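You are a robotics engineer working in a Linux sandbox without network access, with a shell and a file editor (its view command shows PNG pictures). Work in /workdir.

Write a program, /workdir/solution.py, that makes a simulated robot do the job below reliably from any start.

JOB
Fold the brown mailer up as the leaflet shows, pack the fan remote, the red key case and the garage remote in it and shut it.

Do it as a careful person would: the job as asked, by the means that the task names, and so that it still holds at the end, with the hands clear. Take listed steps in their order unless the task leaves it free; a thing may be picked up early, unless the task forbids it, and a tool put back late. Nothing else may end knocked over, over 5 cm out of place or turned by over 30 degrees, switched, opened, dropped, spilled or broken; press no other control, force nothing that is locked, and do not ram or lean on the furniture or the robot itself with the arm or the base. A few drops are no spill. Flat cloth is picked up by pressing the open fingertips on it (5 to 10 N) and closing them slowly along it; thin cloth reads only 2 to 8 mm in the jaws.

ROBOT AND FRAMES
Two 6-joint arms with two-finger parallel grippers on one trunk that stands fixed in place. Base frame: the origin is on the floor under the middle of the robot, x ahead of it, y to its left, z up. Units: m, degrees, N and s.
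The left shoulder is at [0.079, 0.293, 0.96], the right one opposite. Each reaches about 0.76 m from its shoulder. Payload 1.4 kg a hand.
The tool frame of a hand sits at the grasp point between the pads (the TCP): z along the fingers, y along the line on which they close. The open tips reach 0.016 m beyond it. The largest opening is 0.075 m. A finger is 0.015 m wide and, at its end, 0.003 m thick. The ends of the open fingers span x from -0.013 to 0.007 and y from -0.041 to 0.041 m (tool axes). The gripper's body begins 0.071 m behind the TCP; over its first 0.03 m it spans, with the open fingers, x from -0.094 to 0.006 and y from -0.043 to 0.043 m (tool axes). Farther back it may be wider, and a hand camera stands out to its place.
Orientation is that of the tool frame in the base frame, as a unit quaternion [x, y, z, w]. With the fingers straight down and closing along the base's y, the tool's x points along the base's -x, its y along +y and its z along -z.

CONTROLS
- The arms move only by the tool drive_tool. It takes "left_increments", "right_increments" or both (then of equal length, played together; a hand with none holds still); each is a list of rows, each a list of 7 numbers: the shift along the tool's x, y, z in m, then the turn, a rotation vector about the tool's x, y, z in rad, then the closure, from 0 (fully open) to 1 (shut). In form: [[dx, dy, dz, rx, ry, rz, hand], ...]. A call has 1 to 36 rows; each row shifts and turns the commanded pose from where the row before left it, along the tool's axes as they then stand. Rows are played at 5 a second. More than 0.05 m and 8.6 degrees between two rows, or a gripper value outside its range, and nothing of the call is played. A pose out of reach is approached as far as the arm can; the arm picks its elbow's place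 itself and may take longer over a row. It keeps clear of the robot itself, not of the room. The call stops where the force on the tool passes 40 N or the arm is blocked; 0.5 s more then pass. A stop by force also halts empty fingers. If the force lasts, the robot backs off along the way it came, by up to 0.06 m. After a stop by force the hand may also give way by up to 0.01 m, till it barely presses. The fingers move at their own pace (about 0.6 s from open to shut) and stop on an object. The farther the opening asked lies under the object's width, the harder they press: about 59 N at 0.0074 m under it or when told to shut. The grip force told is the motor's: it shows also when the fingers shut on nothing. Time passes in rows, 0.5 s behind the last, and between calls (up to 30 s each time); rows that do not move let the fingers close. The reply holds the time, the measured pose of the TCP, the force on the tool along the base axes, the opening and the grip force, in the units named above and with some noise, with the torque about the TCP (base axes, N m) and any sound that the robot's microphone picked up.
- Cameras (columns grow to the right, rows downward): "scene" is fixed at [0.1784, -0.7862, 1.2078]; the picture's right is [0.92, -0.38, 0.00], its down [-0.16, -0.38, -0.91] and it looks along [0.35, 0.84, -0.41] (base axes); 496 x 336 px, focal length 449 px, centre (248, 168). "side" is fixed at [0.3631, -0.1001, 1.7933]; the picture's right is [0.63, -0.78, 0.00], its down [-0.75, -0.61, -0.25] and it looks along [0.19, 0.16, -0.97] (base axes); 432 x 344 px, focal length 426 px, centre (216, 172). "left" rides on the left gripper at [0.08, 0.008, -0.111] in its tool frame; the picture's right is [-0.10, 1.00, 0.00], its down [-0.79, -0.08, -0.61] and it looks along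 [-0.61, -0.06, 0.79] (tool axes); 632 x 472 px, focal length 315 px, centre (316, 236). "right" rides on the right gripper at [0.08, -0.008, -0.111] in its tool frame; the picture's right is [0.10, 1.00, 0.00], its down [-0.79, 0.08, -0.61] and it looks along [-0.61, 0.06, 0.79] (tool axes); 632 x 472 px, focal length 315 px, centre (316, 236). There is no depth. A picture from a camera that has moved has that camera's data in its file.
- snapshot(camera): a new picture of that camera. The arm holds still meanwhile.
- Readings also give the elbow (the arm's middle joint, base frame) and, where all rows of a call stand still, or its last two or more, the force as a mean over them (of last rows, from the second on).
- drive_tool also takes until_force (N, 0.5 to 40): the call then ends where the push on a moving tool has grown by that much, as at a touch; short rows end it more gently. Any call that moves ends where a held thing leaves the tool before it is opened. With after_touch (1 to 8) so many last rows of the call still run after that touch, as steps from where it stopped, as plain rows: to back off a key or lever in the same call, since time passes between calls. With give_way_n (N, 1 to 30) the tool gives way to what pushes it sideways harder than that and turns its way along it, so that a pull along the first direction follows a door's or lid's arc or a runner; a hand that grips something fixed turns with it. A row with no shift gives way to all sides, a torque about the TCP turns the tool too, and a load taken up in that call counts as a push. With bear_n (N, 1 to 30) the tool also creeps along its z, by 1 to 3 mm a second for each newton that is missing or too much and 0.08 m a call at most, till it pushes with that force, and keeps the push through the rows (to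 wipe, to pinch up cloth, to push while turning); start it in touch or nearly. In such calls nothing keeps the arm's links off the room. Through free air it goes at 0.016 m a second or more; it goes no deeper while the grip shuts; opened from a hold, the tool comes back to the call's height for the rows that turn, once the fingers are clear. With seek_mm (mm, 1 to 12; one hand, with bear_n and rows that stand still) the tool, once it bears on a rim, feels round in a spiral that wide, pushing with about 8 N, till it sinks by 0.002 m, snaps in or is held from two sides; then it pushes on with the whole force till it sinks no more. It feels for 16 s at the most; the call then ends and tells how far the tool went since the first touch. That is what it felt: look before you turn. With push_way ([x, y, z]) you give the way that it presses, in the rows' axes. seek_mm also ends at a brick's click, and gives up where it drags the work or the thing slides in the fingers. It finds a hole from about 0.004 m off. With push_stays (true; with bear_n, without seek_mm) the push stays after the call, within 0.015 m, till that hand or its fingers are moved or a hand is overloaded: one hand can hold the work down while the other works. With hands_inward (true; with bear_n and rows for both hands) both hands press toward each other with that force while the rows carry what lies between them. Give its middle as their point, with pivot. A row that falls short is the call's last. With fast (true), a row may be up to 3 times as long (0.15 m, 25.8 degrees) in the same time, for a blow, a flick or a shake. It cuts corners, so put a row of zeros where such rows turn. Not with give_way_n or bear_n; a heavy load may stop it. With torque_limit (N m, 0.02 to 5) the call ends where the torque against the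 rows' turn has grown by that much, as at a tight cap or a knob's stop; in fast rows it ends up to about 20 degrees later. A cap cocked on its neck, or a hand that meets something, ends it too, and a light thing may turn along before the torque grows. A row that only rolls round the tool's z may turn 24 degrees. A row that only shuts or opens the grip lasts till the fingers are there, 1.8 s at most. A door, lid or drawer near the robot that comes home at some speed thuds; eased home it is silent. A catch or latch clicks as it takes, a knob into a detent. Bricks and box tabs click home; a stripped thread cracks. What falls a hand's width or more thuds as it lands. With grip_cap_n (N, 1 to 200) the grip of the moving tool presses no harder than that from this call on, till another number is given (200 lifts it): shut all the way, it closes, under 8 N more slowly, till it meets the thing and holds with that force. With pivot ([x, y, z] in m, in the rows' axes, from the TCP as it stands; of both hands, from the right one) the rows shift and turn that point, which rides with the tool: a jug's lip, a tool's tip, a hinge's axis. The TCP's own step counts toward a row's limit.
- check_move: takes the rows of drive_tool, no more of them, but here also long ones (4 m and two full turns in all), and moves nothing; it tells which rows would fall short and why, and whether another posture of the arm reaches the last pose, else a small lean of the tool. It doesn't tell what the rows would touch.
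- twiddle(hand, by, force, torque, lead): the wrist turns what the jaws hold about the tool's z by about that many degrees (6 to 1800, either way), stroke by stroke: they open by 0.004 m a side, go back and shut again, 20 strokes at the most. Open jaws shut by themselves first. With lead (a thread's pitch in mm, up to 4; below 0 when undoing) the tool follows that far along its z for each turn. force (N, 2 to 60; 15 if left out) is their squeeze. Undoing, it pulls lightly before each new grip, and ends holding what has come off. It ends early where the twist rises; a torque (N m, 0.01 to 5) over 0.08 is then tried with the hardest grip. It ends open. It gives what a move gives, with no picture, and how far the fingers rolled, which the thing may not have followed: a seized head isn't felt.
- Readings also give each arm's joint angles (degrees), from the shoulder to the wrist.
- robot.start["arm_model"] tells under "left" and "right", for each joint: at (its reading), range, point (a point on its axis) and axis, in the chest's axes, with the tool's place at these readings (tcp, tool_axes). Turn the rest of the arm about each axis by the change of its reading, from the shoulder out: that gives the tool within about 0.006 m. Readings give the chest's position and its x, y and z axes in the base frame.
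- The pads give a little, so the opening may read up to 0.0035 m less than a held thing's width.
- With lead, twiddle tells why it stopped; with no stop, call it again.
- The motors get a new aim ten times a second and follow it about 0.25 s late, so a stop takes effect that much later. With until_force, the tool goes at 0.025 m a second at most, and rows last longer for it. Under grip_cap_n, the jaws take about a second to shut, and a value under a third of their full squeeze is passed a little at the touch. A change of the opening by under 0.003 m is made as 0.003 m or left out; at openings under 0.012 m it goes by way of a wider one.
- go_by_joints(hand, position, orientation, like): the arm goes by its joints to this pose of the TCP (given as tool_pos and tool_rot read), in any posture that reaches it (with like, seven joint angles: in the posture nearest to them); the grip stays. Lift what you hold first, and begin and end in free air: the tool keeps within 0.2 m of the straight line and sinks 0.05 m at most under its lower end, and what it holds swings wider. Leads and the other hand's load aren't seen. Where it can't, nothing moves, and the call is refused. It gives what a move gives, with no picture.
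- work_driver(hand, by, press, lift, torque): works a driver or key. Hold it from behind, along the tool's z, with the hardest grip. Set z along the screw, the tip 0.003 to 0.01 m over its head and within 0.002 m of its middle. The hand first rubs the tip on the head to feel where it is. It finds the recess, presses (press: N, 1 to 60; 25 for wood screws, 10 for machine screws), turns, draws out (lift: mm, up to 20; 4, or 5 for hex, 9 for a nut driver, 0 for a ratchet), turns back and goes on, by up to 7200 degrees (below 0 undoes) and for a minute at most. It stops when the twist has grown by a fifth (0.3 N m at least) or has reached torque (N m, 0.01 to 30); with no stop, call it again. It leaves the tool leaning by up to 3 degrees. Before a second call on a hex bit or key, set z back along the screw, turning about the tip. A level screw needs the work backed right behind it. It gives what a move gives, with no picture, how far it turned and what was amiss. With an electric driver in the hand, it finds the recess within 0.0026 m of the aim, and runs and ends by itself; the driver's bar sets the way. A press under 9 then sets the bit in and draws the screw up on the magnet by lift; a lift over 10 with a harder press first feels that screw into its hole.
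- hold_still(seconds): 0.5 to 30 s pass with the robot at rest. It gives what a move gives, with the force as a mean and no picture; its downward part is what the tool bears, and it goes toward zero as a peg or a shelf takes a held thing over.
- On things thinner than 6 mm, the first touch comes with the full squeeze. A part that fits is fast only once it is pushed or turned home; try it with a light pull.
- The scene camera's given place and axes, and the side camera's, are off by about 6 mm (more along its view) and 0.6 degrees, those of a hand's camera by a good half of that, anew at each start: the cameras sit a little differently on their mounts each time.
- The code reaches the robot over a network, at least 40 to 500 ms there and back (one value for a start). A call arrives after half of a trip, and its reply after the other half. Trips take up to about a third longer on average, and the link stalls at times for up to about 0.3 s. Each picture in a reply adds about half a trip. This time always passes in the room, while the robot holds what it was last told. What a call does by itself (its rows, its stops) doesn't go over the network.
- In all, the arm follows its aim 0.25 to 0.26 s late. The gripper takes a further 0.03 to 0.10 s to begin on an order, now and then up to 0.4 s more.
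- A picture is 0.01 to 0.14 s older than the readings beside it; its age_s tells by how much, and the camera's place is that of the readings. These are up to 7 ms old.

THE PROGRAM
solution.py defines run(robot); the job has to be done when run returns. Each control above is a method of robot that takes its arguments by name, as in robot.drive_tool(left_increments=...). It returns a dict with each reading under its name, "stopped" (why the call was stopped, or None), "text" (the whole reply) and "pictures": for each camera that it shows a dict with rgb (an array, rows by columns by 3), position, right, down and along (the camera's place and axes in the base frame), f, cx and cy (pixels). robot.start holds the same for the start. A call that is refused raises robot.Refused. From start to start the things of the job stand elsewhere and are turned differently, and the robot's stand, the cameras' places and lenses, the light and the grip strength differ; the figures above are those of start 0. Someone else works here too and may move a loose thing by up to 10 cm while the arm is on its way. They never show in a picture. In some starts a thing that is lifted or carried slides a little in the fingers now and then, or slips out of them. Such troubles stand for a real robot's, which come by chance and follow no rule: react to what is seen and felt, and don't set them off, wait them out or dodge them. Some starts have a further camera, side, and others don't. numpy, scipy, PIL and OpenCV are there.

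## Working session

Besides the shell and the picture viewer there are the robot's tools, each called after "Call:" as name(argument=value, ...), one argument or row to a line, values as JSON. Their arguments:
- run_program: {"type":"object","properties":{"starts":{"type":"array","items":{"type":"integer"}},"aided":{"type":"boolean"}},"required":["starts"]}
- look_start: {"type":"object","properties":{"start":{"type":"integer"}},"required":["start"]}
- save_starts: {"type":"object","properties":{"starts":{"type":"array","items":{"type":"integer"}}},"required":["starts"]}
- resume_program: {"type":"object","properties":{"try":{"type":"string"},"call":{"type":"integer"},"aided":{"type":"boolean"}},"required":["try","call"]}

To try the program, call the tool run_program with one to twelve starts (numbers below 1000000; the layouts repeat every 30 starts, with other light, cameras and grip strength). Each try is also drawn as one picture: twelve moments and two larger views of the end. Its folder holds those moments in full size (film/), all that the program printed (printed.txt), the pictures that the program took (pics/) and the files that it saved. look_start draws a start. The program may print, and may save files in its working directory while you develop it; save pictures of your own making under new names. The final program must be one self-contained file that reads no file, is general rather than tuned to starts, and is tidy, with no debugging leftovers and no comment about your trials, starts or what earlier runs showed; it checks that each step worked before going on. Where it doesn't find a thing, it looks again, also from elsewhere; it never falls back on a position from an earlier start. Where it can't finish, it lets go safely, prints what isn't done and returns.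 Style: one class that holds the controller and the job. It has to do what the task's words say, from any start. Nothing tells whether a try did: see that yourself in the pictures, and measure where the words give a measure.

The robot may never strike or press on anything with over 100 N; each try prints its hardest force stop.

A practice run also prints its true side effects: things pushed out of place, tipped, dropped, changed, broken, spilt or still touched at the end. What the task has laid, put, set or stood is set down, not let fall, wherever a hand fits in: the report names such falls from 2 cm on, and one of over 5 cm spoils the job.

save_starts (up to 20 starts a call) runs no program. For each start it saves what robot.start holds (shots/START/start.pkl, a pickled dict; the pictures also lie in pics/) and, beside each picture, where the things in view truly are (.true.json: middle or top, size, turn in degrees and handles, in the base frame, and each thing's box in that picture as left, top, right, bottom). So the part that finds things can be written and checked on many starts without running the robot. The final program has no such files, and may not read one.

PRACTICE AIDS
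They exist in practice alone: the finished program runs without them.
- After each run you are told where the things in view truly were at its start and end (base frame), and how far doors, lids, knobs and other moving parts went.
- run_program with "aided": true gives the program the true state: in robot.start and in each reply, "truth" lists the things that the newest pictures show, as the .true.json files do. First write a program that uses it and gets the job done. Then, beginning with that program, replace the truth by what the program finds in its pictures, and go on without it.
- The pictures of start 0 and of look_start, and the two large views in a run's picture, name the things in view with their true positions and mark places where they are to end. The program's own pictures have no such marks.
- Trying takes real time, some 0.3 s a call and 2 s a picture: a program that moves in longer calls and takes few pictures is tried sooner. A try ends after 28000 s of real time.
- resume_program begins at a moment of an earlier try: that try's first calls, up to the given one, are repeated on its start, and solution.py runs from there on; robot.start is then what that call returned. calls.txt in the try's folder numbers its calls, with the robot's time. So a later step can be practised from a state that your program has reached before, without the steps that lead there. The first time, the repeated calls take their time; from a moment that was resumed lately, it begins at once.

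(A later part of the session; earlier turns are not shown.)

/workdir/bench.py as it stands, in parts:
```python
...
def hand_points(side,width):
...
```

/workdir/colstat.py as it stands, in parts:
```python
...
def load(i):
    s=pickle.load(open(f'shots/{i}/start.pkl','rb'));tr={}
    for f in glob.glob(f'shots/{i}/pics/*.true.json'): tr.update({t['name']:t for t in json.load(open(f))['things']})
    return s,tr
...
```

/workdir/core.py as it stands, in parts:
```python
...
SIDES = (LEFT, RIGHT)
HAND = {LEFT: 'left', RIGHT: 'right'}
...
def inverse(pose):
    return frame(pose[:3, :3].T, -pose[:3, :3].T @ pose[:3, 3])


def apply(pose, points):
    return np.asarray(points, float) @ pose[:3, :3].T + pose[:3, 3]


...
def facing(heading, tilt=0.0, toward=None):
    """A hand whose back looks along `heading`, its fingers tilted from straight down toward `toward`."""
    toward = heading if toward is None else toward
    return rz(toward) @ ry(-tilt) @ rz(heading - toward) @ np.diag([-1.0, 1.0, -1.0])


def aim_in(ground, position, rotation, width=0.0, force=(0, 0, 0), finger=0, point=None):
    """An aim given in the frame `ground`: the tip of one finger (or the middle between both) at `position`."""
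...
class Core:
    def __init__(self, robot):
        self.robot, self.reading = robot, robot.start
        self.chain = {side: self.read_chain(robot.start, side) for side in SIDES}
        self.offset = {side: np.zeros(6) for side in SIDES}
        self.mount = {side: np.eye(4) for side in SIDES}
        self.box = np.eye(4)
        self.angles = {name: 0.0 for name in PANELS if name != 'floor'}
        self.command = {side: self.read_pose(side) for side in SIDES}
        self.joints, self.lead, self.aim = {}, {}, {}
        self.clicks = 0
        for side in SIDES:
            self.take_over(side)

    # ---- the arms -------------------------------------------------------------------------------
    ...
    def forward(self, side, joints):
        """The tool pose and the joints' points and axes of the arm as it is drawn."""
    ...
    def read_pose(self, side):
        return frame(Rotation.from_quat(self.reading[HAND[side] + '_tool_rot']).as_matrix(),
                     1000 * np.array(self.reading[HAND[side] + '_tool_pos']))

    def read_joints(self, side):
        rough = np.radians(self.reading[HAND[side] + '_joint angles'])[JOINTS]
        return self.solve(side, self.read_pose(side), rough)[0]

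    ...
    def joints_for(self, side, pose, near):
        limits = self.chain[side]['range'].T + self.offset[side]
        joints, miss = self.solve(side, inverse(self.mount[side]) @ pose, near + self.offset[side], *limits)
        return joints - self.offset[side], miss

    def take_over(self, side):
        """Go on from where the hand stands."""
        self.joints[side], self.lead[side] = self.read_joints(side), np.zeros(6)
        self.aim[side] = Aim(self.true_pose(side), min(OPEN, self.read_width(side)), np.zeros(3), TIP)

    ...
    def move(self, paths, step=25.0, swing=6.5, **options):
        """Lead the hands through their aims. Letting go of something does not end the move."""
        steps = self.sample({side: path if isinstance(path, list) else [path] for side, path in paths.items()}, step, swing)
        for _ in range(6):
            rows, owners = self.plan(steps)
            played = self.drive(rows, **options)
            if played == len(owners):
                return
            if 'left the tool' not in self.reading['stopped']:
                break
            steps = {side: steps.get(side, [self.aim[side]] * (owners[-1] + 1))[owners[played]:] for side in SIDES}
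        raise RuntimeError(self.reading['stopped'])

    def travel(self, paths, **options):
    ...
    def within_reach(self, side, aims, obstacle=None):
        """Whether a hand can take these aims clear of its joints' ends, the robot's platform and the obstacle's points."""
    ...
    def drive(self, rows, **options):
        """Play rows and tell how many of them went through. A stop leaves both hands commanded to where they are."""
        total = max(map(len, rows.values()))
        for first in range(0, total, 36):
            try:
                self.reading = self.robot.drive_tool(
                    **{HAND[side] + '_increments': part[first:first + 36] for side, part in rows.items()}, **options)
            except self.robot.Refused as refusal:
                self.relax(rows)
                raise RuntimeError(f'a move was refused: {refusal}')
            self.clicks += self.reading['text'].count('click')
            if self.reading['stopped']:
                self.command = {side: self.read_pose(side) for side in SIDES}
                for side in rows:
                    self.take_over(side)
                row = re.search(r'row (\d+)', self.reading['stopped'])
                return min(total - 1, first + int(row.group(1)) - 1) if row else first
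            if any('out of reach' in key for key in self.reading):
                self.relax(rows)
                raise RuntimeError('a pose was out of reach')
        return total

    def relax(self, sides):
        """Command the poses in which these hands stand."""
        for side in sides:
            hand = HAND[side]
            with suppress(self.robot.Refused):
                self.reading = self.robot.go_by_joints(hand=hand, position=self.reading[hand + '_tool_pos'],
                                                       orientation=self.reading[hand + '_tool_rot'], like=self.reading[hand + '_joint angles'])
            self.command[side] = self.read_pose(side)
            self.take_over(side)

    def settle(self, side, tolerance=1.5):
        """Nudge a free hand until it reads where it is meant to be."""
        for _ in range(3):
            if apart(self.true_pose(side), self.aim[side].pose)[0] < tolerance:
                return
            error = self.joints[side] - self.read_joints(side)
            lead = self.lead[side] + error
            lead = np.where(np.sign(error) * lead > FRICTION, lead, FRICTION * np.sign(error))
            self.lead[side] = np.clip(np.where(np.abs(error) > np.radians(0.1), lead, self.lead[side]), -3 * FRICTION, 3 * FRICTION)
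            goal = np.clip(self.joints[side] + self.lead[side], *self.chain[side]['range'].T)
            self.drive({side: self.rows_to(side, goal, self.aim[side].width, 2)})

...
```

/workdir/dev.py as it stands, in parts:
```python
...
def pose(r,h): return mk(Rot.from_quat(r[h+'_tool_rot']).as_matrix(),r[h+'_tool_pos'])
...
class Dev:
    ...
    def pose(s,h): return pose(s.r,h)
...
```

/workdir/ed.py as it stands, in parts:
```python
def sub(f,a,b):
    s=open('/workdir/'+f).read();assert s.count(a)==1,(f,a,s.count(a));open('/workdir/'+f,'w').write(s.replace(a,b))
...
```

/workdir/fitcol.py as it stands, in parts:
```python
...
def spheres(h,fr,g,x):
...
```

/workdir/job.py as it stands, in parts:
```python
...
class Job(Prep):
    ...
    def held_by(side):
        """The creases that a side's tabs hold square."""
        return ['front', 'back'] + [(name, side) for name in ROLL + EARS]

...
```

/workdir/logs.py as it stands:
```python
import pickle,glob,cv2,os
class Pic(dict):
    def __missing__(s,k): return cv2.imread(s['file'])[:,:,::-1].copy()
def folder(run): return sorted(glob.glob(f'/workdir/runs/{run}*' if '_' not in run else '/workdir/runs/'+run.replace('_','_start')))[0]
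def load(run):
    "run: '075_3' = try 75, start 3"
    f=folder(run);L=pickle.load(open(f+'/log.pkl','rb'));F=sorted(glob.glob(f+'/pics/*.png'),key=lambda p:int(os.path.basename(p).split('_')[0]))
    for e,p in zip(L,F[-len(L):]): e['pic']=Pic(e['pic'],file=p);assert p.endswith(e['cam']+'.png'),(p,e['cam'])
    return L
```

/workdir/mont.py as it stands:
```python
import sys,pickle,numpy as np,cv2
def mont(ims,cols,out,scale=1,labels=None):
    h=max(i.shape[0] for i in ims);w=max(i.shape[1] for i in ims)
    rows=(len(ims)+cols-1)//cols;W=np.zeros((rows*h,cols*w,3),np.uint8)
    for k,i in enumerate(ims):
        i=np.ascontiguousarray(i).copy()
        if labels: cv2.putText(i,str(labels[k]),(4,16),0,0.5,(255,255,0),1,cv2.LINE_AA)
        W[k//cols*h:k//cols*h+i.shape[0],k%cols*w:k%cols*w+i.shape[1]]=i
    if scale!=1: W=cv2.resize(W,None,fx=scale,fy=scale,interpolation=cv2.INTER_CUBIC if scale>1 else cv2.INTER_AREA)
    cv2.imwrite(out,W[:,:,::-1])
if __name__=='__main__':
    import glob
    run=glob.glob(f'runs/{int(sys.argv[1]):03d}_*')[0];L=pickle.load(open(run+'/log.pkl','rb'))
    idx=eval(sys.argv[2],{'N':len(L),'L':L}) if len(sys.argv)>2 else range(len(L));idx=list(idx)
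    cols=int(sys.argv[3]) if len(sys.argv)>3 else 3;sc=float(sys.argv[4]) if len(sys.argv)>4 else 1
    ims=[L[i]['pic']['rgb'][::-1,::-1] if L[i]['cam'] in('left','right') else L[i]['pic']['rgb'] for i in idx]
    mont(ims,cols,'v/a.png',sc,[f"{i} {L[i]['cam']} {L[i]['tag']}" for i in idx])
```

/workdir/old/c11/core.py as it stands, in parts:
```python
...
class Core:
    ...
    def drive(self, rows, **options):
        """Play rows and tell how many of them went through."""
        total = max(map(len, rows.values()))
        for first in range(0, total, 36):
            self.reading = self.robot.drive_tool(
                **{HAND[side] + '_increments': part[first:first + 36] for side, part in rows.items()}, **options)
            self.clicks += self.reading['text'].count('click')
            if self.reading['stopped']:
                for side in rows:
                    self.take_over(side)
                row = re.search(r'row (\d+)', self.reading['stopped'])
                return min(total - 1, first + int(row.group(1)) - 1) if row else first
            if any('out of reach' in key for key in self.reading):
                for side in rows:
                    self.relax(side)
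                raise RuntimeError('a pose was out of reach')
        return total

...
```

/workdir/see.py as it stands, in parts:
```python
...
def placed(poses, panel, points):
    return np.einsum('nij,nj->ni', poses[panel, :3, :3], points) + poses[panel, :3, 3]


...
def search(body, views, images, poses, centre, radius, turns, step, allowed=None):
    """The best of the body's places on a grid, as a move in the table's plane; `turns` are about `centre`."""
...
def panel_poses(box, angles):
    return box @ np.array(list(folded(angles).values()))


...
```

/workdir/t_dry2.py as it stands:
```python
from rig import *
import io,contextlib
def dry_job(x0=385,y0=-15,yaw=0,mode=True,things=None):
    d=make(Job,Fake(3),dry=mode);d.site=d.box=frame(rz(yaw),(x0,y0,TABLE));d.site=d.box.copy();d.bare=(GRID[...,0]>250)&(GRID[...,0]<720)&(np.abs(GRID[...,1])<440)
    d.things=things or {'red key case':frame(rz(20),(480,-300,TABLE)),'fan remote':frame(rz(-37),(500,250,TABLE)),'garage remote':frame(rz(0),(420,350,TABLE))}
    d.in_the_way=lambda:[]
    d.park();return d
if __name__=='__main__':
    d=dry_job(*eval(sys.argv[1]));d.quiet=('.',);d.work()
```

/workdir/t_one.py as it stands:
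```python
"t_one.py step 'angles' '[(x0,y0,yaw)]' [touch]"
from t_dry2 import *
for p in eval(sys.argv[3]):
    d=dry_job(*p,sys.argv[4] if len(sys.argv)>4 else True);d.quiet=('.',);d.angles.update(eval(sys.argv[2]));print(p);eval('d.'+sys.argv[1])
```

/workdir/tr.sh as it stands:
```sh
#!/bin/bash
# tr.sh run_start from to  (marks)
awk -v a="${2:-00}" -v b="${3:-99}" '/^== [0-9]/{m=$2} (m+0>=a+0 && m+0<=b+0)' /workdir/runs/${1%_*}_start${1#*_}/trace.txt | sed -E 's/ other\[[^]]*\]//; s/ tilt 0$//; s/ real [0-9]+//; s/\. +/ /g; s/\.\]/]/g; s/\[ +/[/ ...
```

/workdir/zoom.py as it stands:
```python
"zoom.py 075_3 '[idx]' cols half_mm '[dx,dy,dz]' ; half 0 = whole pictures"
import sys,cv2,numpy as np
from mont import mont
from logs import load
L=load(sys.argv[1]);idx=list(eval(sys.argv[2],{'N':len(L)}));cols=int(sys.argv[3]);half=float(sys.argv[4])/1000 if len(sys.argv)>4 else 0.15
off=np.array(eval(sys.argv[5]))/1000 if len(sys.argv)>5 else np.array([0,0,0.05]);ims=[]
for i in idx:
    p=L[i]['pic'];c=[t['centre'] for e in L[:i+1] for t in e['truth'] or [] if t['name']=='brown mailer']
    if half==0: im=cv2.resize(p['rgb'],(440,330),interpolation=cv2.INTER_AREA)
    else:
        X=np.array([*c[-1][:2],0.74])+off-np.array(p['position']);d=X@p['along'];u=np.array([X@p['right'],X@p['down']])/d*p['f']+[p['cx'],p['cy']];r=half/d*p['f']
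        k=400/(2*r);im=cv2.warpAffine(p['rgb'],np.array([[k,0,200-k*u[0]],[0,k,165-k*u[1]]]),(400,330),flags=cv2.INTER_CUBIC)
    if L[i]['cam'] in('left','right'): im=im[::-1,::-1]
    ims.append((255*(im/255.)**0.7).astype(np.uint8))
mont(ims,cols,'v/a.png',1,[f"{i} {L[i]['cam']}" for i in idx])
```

```bash
cd /workdir && cat > t_park.py <<'E'
from t_dry2 import *
import itertools
d=dry_job(408,-15,0);rng=np.random.default_rng(int(sys.argv[1]))
S=[pickle.load(open(f,'rb'))['pictures'] for f in sorted(glob.glob('shots/*/start.pkl'))[::3]]
C={c:1000*np.array([s[c]['position'] for s in S]) for c in('scene','side')};del S
sq={k:90 for s in SIDES for k in Job.held_by(s)}
mid={'front':60,'back':60,**{(e,s):90 for e in EARS for s in SIDES},**{('outer',s):54 for s in SIDES},**{('inner',s):22 for s in SIDES}}
R=[placed(panel_poses(d.box,a),BLANK.panel,BLANK.points)[::5] for a in({},mid,sq)]
def ev(p):
    x,y,z,h,t,l,w=p;out=[];sp=[]
    for side in SIDES:
        a=aim_in(WORKPLACE,(x,side*y,z),rz(side*h)@facing(0,t)@rz(side*l),w,point=TIP)
        if not d.within_reach(side,[a]): return None
        q=d.joints_for(side,a.pose,np.radians([-30*side,80,70,-60,0,0]))[0];P,r,n=spheres(d,side,q,w);J=d.forward(side,q)[1]
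        lim=d.chain[side]['range']
        if np.degrees(np.minimum(q-lim[:,0],lim[:,1]-q)).min()<9 or np.linalg.norm((J[3]-J[0])[:2])<150: return None
        if min((np.linalg.norm(P[:,None]-x_,axis=2)-r[:,None]).min() for x_ in R)<55: return None
        sp.append(np.c_[np.r_[P,np.linspace(J[1],J[2],6)],np.r_[r*1.3,[40]*6]])
        if side==LEFT:
            cam=inverse(a.pose@d.holder[side]);H,N=hand_points(side,w);m=np.zeros((472,632),np.uint8);N=np.array(N)
            pr=lambda X:(316,236)+315*X[:,:2]/np.maximum(X[:,2:],1)
            for k in('fing-1','fing+1','plate'): cv2.fillConvexPoly(m,cv2.convexHull(pr(apply(inverse(d.holder[side]),H[N==k])).astype(np.int32)),1)
            m=cv2.dilate(m,np.ones((15,15)))
            for x_ in R:
                X=apply(cam,x_);u=pr(X).astype(int);ok=(u>8).all(1)&(u<(624,464)).all(1);ok[ok]=m[u[ok,1],u[ok,0]]==0;out.append(ok.mean())
            dist=np.linalg.norm(apply(cam,d.box[:3,3]));Q=np.degrees(q).round()
    if (np.linalg.norm(sp[0][:,None,:3]-sp[1][:,:3],axis=2)-sp[0][:,3:]-sp[1][:,3]).min()<90: return None
    sp=np.concatenate(sp)
    for c in C:
        v=[]
        for e in C[c]:
            X=np.concatenate(R[1:])-e;L=np.linalg.norm(X,axis=1);U=X/L[:,None];B=sp[:,:3]-e;t_=U@B.T
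            v.append(1-(((B**2).sum(1)-t_**2<sp[:,3]**2)&(t_<L[:,None])).any(1).mean())
        out.append(np.mean(v)*.5+.5*np.percentile(v,15))
    return np.array(out),dist,Q
f=lambda r:-9 if r is None else r[0]@[.5,1,1.2,1.2,.7]-r[1]/900
np.set_printoptions(precision=2)
print('now',ev((-60,230,170,-45,10,0,75)))
lo,hi=np.array([(-200,120,120,-100,0,-60,0),(60,420,380,0,85,60,75)]);t0=time.time();pop=[]
while time.time()-t0<200:
    if len(pop)<150: p=rng.uniform(lo,hi)
    else: p=np.clip(pop[rng.integers(12)][1]+rng.normal(size=7)*(hi-lo)*.06,lo,hi)
    p[6]=75*(p[6]>30) if len(pop)<150 else p[6]//40*75
    if int(sys.argv[1])%2: p[5]=0
    r=ev(p)
    if r is not None: pop=sorted(pop+[(f(r),p,r)],key=lambda e:-e[0])[:200]
for e in pop[:40:10]: print(f'{e[0]:.2f}',e[1].round(),e[2])
E
(OMP_NUM_THREADS=1 python t_park.py 0 > v/p0.txt 2>&1 &) ; OMP_NUM_THREADS=1 python t_park.py 1; sleep 3; cat v/p0.txt
```

```text
now (array([0.69, 0.49, 0.4 , 0.9 , 0.96]), np.float64(452.13084900894944), array([ 15.,   2., 114.,  55.,  85., -29.]))
4.03 [-131.  120.  186.  -26.   37.    0.   75.] (array([0.98, 0.96, 0.96, 1.  , 0.99]), np.float64(415.79344099580476), array([ 48., -26., 139.,  32., 103.,  18.]))
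4.02 [-138.  120.  188.  -24.   36.    0.   75.] (array([0.99, 0.95, 0.96, 1.  , 1.  ]), np.float64(421.5367745533705), array([ 50., -26., 138.,  34., 105.,  21.]))
4.02 [-135.  120.  189.  -25.   35.    0.   75.] (array([0.99, 0.95, 0.96, 1.  , 0.99]), np.float64(421.07065945047486), array([ 49., -25., 137.,  35., 103.,  20.]))
4.02 [-134.  126.  186.  -26.   36.    0.   75.] (array([0.99, 0.95, 0.96, 1.  , 0.99]), np.float64(422.1862887946125), array([ 48., -26., 139.,  34., 103.,  18.]))
now (array([0.69, 0.49, 0.4 , 0.9 , 0.96]), np.float64(452.13084900894944), array([ 15.,   2., 114.,  55.,  85., -29.]))
4.00 [ 58. 221. 230. -83.  29. -16.  75.] (array([0.94, 0.98, 1.  , 0.98, 1.  ]), np.float64(473.6323789943735), array([  3.,  26.,  73.,  76.,  61., -62.]))
3.99 [ 60. 235. 244. -76.  29. -12.  75.] (array([0.95, 0.98, 1.  , 0.99, 1.  ]), np.float64(491.62240341161043), array([  2.,  24.,  72.,  76.,  63., -60.]))
3.99 [ 49. 196. 235. -73.  27. -11.  75.] (array([0.9 , 0.98, 1.  , 0.98, 0.99]), np.float64(455.309475116701), array([  9.,  20.,  80.,  68.,  65., -51.]))
3.99 [ 60. 246. 226. -83.  33. -12.  75.] (array([0.96, 0.98, 1.  , 0.98, 1.  ]), np.float64(489.8788277392012), array([ -2.,  26.,  74.,  77.,  57., -72.]))
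```

```bash
cd /workdir && W=170 ./tr.sh 095_22 18 21; W=130 ./tr.sh 095_12 26 26 | grep -v press; python - <<'E'
from logs import load
L=load('095_22');print([(i,e['cam'][:2],e['call']) for i,e in enumerate(L) if e['tag'] in('19','20')])
E
```

```text
== 18 roll_side -1 call 390
 400 [182] grips 2.2 2.4: RT1 d[-0 -0] 1
 408 [183] t602 q337 [412 -11] 3 *FW88 *BW82 LFE85 LBE88 LO49 LI21 RT1(+9) RI21(-8) | err [0.4 1 ] -0.1
 414 [186] squeezed r tip[37 -89 24] e[5 4 1] r[3 -0 -2] F[-2 -7 8] w10.1 g39: RFE90 RBE90 RO90 RI122 d[1 -0] 1
 418 [187] press 16 r tip[30 -87 14] e[-2 2 -3] r[0 1 1] F[-1 -3 18] w10.1 g2: RFE90 RBE90 RO90 RI120 d[1 1] 1
 STOP 419 stopped in row 5 (right hand): the held thing left the tool; the commanded pose is now the measured one
 421 [188] press 23 r tip[26 -89 12] e[-6 -0 -5] r[0 1 1] F[7 -1 15] w10.1 g2: LO43 RFE90 RBE90 RO90 RI119 d[2 -0] 1
 423 [189] press 30 r tip[25 -89 11] e[-6 -0 -7] r[0 1 1] F[7 -3 22] w10.1 g2: LO43 RFE90 RBE90 RO90 RI118 d[2 -0] 1
 STOP 424 stopped in row 3 (right hand): the held thing left the tool; the commanded pose is now the measured one
 426 [190] press 35 r tip[22 -91 6] e[-10 -2 -12] r[-1 2 0] F[4 -4 26] w9.8 g2: LO41 RFE90 RBE90 RO90 RI117 d[2 -0] 1
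 428 [191] press 30 r tip[24 -88 9] e[-8 1 -8] r[-0 2 1] F[4 -2 23] w14.2 g1: LO41 RFE90 RBE90 RO90 RI112 d[1 -0] 1
 430 [192] press 30 r tip[24 -91 9] e[-8 -2 -8] r[-1 2 1] F[1 -5 24] w8.4 g42: LO41 RFE90 RBE90 RO90 RI115 d[1 -0] 1
 432 [193] press 30 r tip[24 -89 9] e[-8 -0 -9] r[-1 2 1] F[3 -3 25] w12.5 g2: LO40 RFE90 RBE90 RO90 RI112 d[1 -0] 1
 434 [194] press 35 r tip[22 -91 5] e[-10 -2 -12] r[-1 3 1] F[4 -4 27] w10.1 g4: LO40 RFE90 RBE90 RO90 RI114 d[1 -0] 1
 437 [195] squeezed r tip[26 -88 15] e[-6 5 -8] r[4 2 -1] F[-2 -8 11] w9.6 g45: LO40 RFE90 RBE90 RO90 RI119 d[2 -0] 1
 441 [196] press 16 r tip[24 -88 12] e[-8 1 -5] r[-0 2 1] F[-1 -3 20] w9.4 g7: LO40 RFE90 RBE90 RO90 RI114 d[2 -0] 1
 443 [197] press 23 r tip[21 -89 9] e[-11 -0 -8] r[-0 3 1] F[1 -3 25] w10.3 g2: LO40 RFE90 RBE90 RO90 RI113 d[2 -0] 1
 445 [198] press 30 r tip[17 -90 4] e[-14 -1 -14] r[-1 3 1] F[0 -4 30] w10.8 g2: LO39 RFE90 RBE90 RO90 RI110 d[2 -0] 1
 447 [199] press 35 r tip[17 -91 3] e[-15 -2 -14] r[-1 3 1] F[2 -2 32] w10.6 g2: LO39 RFE90 RBE90 RO90 RI110 d[2 -0] 1
 449 [200] press 30 r tip[18 -89 4] e[-14 -0 -14] r[-0 3 1] F[-1 -1 30] w13.9 g1: LO39 RFE90 RBE90 RO90 RI107 d[2 -0] 1
 451 [201] press 30 r tip[18 -91 4] e[-14 -2 -14] r[-1 3 1] F[0 -4 32] w8.6 g42: LO39 RFE90 RBE90 RO90 RI111 d[2 -0] 1
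 453 [202] press 30 r tip[18 -89 4] e[-14 -0 -14] r[-0 3 1] F[0 -2 29] w13.9 g1: LO39 RFE90 RBE90 RO90 RI107 d[2 -0] 1
 455 [203] press 30 r tip[18 -91 4] e[-14 -2 -13] r[-1 3 1] F[-2 -5 32] w10.3 g8: LO39 RFE91 RBE91 RO90 RI110 d[2 -0] 1
 458 [204] squeezed r tip[23 -88 14] e[-9 5 -9] r[4 2 -1] F[-3 -6 10] w10.1 g41: LO40 RFE90 RBE90 RO90 RI116 d[2 1] 2
 462 [205] press 16 r tip[23 -89 12] e[-9 0 -5] r[-1 2 0] F[1 0 19] w9.4 g5: LO40 RFE90 RBE90 RO90 RI113 d[2 1] 2
 464 [206] press 23 r tip[19 -91 9] e[-13 -2 -8] r[-1 3 0] F[1 1 24] w9.4 g4: LO40 RFE90 RBE90 RO90 RI112 d[2 1] 2
 466 [207] press 30 r tip[16 -91 4] e[-16 -2 -14] r[-2 3 0] F[0 0 28] w9.4 g4: LO40 RFE90 RBE90 RO90 RI112 d[2 1] 2
 468 [208] press 35 r tip[15 -91 3] e[-17 -2 -15] r[-2 3 1] F[2 -0 33] w9.4 g4: LO40 RFE90 RBE90 RO90 RI111 d[2 1] 2
 470 [209] press 30 r tip[16 -90 4] e[-16 -1 -14] r[-1 3 1] F[1 1 27] w14.4 g1: LO40 RFE90 RBE90 RO90 RI104 d[2 1] 2
 472 [210] press 30 r tip[15 -91 4] e[-17 -2 -14] r[-1 3 1] F[-0 -2 28] w8.6 g41: LO39 RFE90 RBE90 RO90 RI110 d[2 1] 2
 474 [211] press 30 r tip[15 -89 4] e[-16 0 -14] r[-1 3 1] F[1 0 28] w13.9 g0: LO39 RFE90 RBE90 RO90 RI105 d[2 1] 2
 STOP 475 stopped in row 5 (right hand): the held thing left the tool; the commanded pose is now the measured one
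 477 [212] press 35 r tip[16 -90 3] e[-15 -1 -15] r[-1 3 1] F[0 -2 31] w10.3 g2: LO38 RFE90 RBE90 RO90 RI105 d[3 1] 2
 485 [213] t722 q540 [416 -9] 5 LFE83 LBE88 LO40 LI21 *RFE86(+6) *RBE86(+6) *RO54 *RT37(+5) *RI67(-3) ~FW60 ~BW60 | err [1.2 -0.4] 0.7
== 19 roll_side -1 call 485
 499 [221] grips 0.0 0.0: FW48 RFE86 d[36 17] -1
roll_side: the fingers missed the front wall or the back ear
 506 [222] t747 q512 [451 11] 5 LFE83 LBE88 LO41 LI21 *RFE86 *RBE86(+4) *RO53 *RT37(+8) *RI67(-7) ~FW48 ~BW58 | err [1.8 0.3] 0.6
== 20 shift call 506
 526 [230] t774 q499 [465 18] 5 FW51 LFE83 LBE88 LO41 LI21 RFE86 RO53 RT37(+8) RI67(-7) | err [1.6 0.8] 0.4
== 21 shift call 526
 546 [238] t797 q524 [479 24] 5 FW52 LFE83 LBE88 LO42 LI21 RFE86 RO53 RT37(+8) RI67(-7) | err [1.6 0.9] 0.5
== 26 roll_side -1 call 587
 601 [265] grips 2.1 2.6: RT1 d[1 -2] -0
 609 [266] t1125 q307 [397 -14] -1 *FW88 *BW82 LFE84(-4) LBE90 LO43 LI24(+4) RI22(-3) | err [-1.4 -1.5] -0.5
 615 [269] squeezed r tip[32 -87 23] e[0 7 -0] r[3 -0 -1] F[-4 -6 8] w10.2 g39: LFE84 RFE90 RBE90 RO90 RT58 RI122 d[2 3] 1
 636 [278] squeezed r tip[29 -85 18] e[-3 8 -5] r[4 1 -0] F[-5 -9 9] w9.8 g45: RFE90 RBE90 RO90 RT64 RI116 d[3 4] 1
 657 [287] squeezed r tip[26 -85 17] e[-6 9 -6] r[4 1 0] F[-6 -8 9] w9.8 g45: RFE90 RBE90 RO90 RT71 RI109 d[3 4] 2
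 683 [296] t1260 q393 [400 -8] 1 LFE80(-4) LO43 LI24 *RFE90(+18) *RBE90(+47) *RO90 *RT73(-3) *RI106(-64) ~FW82 ~BW82 | err [-0.2 1
== end call 683
[(217, 'sc', 487), (218, 'si', 488), (219, 'le', 489), (220, 'ri', 490), (221, 'si', 499), (222, 'sc', 503), (223, 'si', 504), (224, 'le', 505), (225, 'ri', 506), (226, 'sc', 508), (227, 'si', 509), (228, 'le', 510), (229, 'ri', 511), (230, 'sc', 523), (231, 'si', 524), (232, 'le', 525), (233, 'ri', 526)]
```

```bash
cd /workdir && python zoom.py 095_22 "[181,220,229,178,217,226]" 3 0; python t_one.py "shift()" "{'front':50,'back':60,('outer',-1):54,('top',-1):37,('inner',-1):67,('front ear',-1):86,('back ear',-1):86,('front ear',1):86,('back ear',1):86,('outer',1):41}" "[(451,11,5),(416,-9,5)]" touch; sed -n 486,526p runs/095_start22/calls.txt | cut -c1-150
```

```text
(451, 11, 5)
  WARN 4 touch r FW -1 fing-1
  WARN 5 touch r FW -1 fing-1
(416, -9, 5)
  WARN 4 touch r FW -2 fing-1
  WARN 5 touch r FW -2 fing-1
486 729.6 s drive_tool
487 729.7 s snapshot
488 729.8 s snapshot
489 730.0 s snapshot
490 730.1 s snapshot
491 732.5 s drive_tool
492 733.5 s drive_tool
493 734.4 s drive_tool
494 735.4 s drive_tool
495 736.4 s drive_tool
496 737.3 s drive_tool
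497 738.3 s drive_tool
498 740.1 s drive_tool
499 740.2 s snapshot
500 742.0 s drive_tool
501 743.8 s drive_tool
502 746.7 s drive_tool
503 746.8 s snapshot
504 746.9 s snapshot
505 747.0 s snapshot
506 747.1 s snapshot
507 756.6 s drive_tool
508 756.6 s snapshot
509 756.8 s snapshot
510 756.9 s snapshot
511 757.0 s snapshot
512 759.4 s drive_tool
513 760.4 s drive_tool
514 761.3 s drive_tool
515 762.3 s drive_tool
516 764.0 s drive_tool
517 766.1 s drive_tool
518 767.1 s drive_tool
519 768.0 s drive_tool
520 769.0 s drive_tool
521 771.1 s drive_tool
522 773.9 s drive_tool
523 774.0 s snapshot
524 774.1 s snapshot
525 774.2 s snapshot
526 774.3 s snapshot
```

View /workdir/v/a.png

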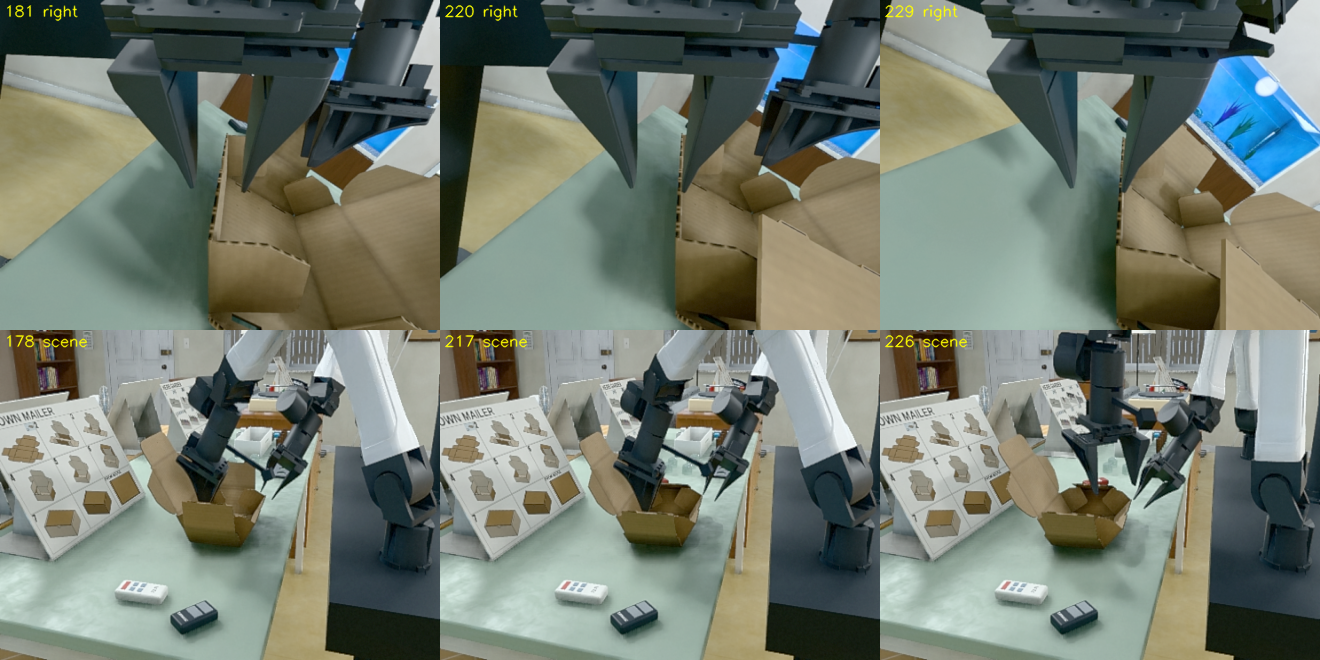

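```bash
cd /workdir && cat > t_cmd.py <<'E'
from rig import *
for run in sys.argv[1:]:
  for f in sorted(glob.glob(f"runs/{run.replace('_','_start')}/mark_*.pkl"))[12::2]:
    d=Job.__new__(Job);d.__dict__.update(pickle.load(open(f,'rb')));s=f[-6:-4]
    for h in SIDES:
        q=d.read_joints(h);T,P,A=d.forward(h,q);F=np.array(d.reading[HAND[h]+'_force']);M=1000*np.array(d.reading[HAND[h]+'_ft_torque'])
        tau=np.cross(A,T[:3,3]-P)@F+A@M;C=d.forward(h,q-tau/STIFFNESS)[0]
        s+=f" | {(d.command[h]-T)[:3,3]} est {(C-T)[:3,3]}"
    print(s)
E
python t_cmd.py 095_22 095_0
```

```text
13 | [-1.   0.1 -0.1] est [11.1 -2.4  3.7] | [-4.1 -1.   2.6] est [-29.    1.1  -1. ]
15 | [2.7 0.6 4.8] est [-1.8  0.1  2.6] | [ 1.9 -0.6  7.4] est [ 1.8 -1.9  3.5]
17 | [-5.5  1.  -1. ] est [-23.6   7.4  -2.8] | [-5.6 -1.5  2.5] est [-34.9 -10.9  -4.3]
19 | [2.8 0.7 0.7] est [30.2 -3.3  6.9] | [ 3.1 -0.   4.7] est [32.3  2.7  6.5]
21 | [-0.7  0.6  1.5] est [-7.   7.9  1. ] | [2.4 2.7 8.6] est [34.4  5.3  8.3]
23 | [-0.7  0.6  1.5] est [-12.    6.8   0.5] | [3.5 2.3 8.2] est [32.2  1.9  8.1]
25 | [-0.7  0.6  1.5] est [-13.1  11.9   0.9] | [4.9 2.6 6.7] est [39.3  5.4  8.6]
nd | [-0.7  0.6  1.5] est [-8.9  3.8  0.5] | [2.9 4.  5.9] est [31.5  4.4  6.8]
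13 | [2.3 0.9 5.7] est [25.7  2.5  6.5] | [0.4 0.2 5.6] est [ 0.3 -0.2  1.6]
15 | [-4.8  0.9  1.1] est [-14.4   2.    0.3] | [-3.  -0.7  2.9] est [-28.2  -8.5  -2.5]
17 | [-0.   0.   2.3] est [35.1 -2.4  9.1] | [-0.2  0.3  1.2] est [33.2 11.   7.7]
19 | [ 1.7 -0.1 -0. ] est [15.8  5.6  2.2] | [1.1 2.7 0.8] est [27.1  7.8  7.1]
21 | [ 2.3 -2.2  1.8] est [18.1 -5.   2.6] | [-4.3 -0.7  1.1] est [-30.1  -8.6  -1.1]
23 | [ 3.  -2.4 -1.1] est [33.5 -4.9  5.9] | [ 1.3 -2.6  0.5] est [20.7  4.   2.9]
25 | [ 2.3 -2.3 -1.4] est [22.4 -5.3  4.7] | [ 1.5 -0.3  0.4] est [13.5  2.4  3.4]
27 | [ 3.1 -1.1 -1.5] est [18.1 -1.3  3.2] | [-0.5  1.7  1. ] est [19.1  7.1  3.8]
29 | [ 2.2 -2.8 -1.7] est [38.  -9.5  6.6] | [1.4 1.4 1.5] est [36.1 11.3  9.5]
```

```bash
cd /workdir && cat > latchstat.py <<'E'
import re,sys,glob
for f in sorted(sum((glob.glob(f'runs/{r}*/trace.txt') for r in sys.argv[1:]),[])):
    for b in open(f).read().split('== ')[1:]:
        if 'squeezed' not in b: continue
        h='R' if ' -1 ' in b.split('\n')[0] else 'L';s=f[5:].split('/')[0].replace('start','')+' '+b[:2]+' '+h+' '
        for l in b.split('\n'):
            t=re.search(h+r'I(\d+)',l);t=180-int(t.group(1)) if t else '?'
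            if '*BW' in l and 'squeezed' not in b[:b.index(l)]: s+=' '.join(re.findall(r'\*([FB]W\d+)',l))+' '
            elif 'squeezed' in l: s+=f'|{t} '
            elif '] press' in l or '. press' in l: s+=re.search(r'press (\d+)',l).group(1)+f':{t} '
            elif 'seated' in l: s+=f'seat:{t} '
            elif 'click' in l: s+='CLICK '
            elif 'STOP' in l: s+='x '
        print(s[:230])
E
python latchstat.py 094 095; W=160 ./tr.sh 095_0 17 18 | grep -E "squeezed|press|seated"
```

```text
094_15 20 R FW88 BW85 |58 x 16:70 23:76 CLICK 30:83 seat:86 
094_15 21 L |71 CLICK 16:88 seat:89 
094_22 18 R FW88 BW86 |58 x 16:62 23:65 30:69 CLICK 35:83 seat:86 
094_22 19 L |69 x 16:71 23:71 30:71 35:71 |76 CLICK 16:85 seat:88 
094_3 17 R FW89 BW83 |58 16:66 23:70 30:70 35:70 |63 16:69 23:69 30:69 35:70 |63 16:69 23:70 30:70 35:70 
094_3 18 R FW81 BW84 |104 
094_3 20 R FW90 BW80 |? 
094_3 21 R FW90 BW81 |104 
094_9 23 R FW88 BW84 |58 16:61 23:65 30:76 CLICK 35:80 seat:82 
094_9 24 L |58 16:61 23:64 30:71 CLICK 35:83 seat:86 
095_0 17 R FW89 BW87 |57 x x 16:62 23:66 30:76 CLICK 35:82 seat:85 
095_0 18 L |72 CLICK 16:89 seat:90 
095_12 26 R FW88 BW82 |58 16:65 23:67 30:68 35:69 30:73 30:70 30:74 35:71 |64 16:69 23:70 30:71 35:72 30:76 30:73 30:76 35:78 |71 16:70 23:71 30:72 35:72 30:73 30:74 30:78 35:81 
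095_13 23 R FW88 BW90 |58 16:62 23:72 CLICK 30:80 seat:83 
095_13 24 L |58 16:61 23:66 CLICK 30:80 seat:81 
095_22 18 R FW88 BW82 |58 16:60 x 23:61 30:62 x 35:63 30:68 30:65 30:68 35:66 |61 16:66 23:67 30:70 35:70 30:73 30:69 30:73 30:70 |64 16:67 23:68 30:68 35:69 30:76 30:70 30:75 x 35:75 
095_3 16 R FW88 BW82 |58 16:61 23:62 30:63 35:64 30:70 30:67 30:75 35:71 |69 16:71 23:71 30:72 35:72 30:72 30:76 CLICK 30:83 seat:85 
095_3 17 L |74 CLICK 16:87 seat:88 
 415 [183] squeezed r tip[34 -89 23] e[3 5 -0] r[3 -0 -1] F[-4 -9 10] w9.8 g59: RO90 RT56 RI123 d[1 1] 1
 421 [184] press 16 r tip[30 -86 16] e[-2 3 -1] r[0 0 1] F[4 0 12] w9.8 g0: RO90 RT61 RI118 d[1 3] 1
 423 [185] press 23 r tip[27 -89 13] e[-5 0 -4] r[-0 1 1] F[2 1 18] w9.8 g1: RO90 RT65 RI114 d[1 3] 1
 425 [186] press 30 r tip[25 -89 10] e[-7 -0 -7] r[-0 1 0] F[4 1 24] w9.8 g1: RO90 RT76 RI104 d[1 3] 1
 427 [187] press 35 r tip[24 -91 6] e[-8 -2 -11] r[-0 1 0] F[3 -1 26] w9.8 g0: RO90 RT82 RI98 d[1 3] 1
 429 [188] seated r tip[24 -88 7] e[-8 -1 -10] r[-1 1 -0] F[5 3 24] w17.5 g0: RO90 RT84 RI95 d[1 3] 1
 453 [196] squeezed l tip[24 86 15] e[-8 -8 -8] r[-4 2 1] F[-3 6 7] w9.5 g44: LBE90 LO90 LT72 LI108 RT84 RI97 d[-2 -4] -1 tilt 1
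 457 [197] press 16 l tip[23 88 12] e[-9 -1 -5] r[-0 2 -1] F[-1 1 18] w9.8 g0: LBE90 LO90 LT89 LI91 RT83 RI97 d[-3 -4] -1 tilt 1
 459 [198] seated l tip[24 85 12] e[-8 -2 -4] r[0 2 -1] F[3 -3 16] w17.8 g0: LBE90 LO90 LT89 LI90 RT83 RI97 d[-3 -3] -1 tilt 1
```

```bash
cd /workdir && mkdir -p old/c13a && cp core.py see.py prep.py job.py rig.py old/c13a/ && cat ed.py && python - <<'E'
from ed import *
sub('core.py',"""                self.command = {side: self.read_pose(side) for side in SIDES}
                for side in rows:
                    self.take_over(side)
                row = re.search(r'row (\\d+)', self.reading['stopped'])
                return min(total - 1, first + int(row.group(1)) - 1) if row else first
""","""                reason, row = self.reading['stopped'], re.search(r'row (\\d+)', self.reading['stopped'])
                self.relax(rows)
                if 'left the tool' not in reason:
                    raise RuntimeError(reason)
                return min(total - 1, first + int(row.group(1)) - 1) if row else first
""")
sub('core.py',"""            if 'left the tool' not in self.reading['stopped']:
                break
""","")
sub('core.py',"""        raise RuntimeError(self.reading['stopped'])
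""","""        raise RuntimeError('the fingers kept losing their hold')
""")
sub('core.py','''"""Play rows and tell how many of them went through. A stop leaves both hands commanded to where they are."""''','''"""Play rows and tell how many of them went through."""''')
s=open('core.py').read();i=s.index('    def relax(');j=s.index('    def settle(')
s=s[:i]+'''    def relax(self, moving):
        """After a stop: command the poses in which the hands stand, and let the moving ones go on from there."""
        reading, self.command = self.reading, {side: self.read_pose(side) for side in SIDES}
        for hand in HAND.values():
            with suppress(self.robot.Refused):
                self.reading = self.robot.go_by_joints(hand=hand, position=reading[hand + '_tool_pos'],
                                                       orientation=reading[hand + '_tool_rot'], like=reading[hand + '_joint angles'])
        for side in moving:
            self.take_over(side)

'''+s[j:]
open('core.py','w').write(s)
E
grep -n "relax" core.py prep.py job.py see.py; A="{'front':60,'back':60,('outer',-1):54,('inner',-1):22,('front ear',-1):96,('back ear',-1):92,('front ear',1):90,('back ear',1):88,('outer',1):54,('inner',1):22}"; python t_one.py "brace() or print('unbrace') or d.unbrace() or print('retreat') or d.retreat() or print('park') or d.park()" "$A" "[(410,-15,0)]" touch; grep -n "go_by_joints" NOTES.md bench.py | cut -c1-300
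```

```text
def sub(f,a,b):
    s=open('/workdir/'+f).read();assert s.count(a)==1,(f,a,s.count(a));open('/workdir/'+f,'w').write(s.replace(a,b))
def between(f,a,b,new):
    s=open('/workdir/'+f).read();i=s.index(a);j=s.index(b,i) if b else len(s);open('/workdir/'+f,'w').write(s[:i]+new+s[j:])
core.py:357:                self.relax(rows)
core.py:362:                self.relax(rows)
core.py:367:                self.relax(rows)
core.py:371:    def relax(self, moving):
prep.py:251:        self.relax([side for side in SIDES if apart(self.command[side], self.read_pose(side))[0] > 18])
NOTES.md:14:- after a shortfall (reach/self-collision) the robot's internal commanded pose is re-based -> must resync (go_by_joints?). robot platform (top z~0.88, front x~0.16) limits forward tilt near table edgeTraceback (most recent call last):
  File "/workdir/t_one.py", line 4, in <module>
    d=dry_job(*p,sys.argv[4] if len(sys.argv)>4 else True);d.quiet=('.',);d.angles.update(eval(sys.argv[2]));print(p);eval('d.'+sys.argv[1])
  File "/workdir/t_dry2.py", line 7, in dry_job
    d.park();return d
    ~~~~~~^^
  File "/workdir/prep.py", line 251, in park
    self.relax([side for side in SIDES if apart(self.command[side], self.read_pose(side))[0] > 18])
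    ~~~~~~~~~~^^^^^^^^^^^^^^^^^^^^^^^^^^^^^^^^^^^^^^^^^^^^^^^^^^^^^^^^^^^^^^^^^^^^^^^^^^^^^^^^^^^^^
  File "/workdir/core.py", line 376, in relax
    self.reading = self.robot.go_by_joints(hand=hand, position=reading[hand + '_tool_pos'],
                   ^^^^^^^^^^^^^^^^^^^^^^^
  File "/workdir/rig.py", line 10, in __getattr__
    f=getattr(s.r,k)
AttributeError: 'Fake' object has no attribute 'go_by_joints'
```

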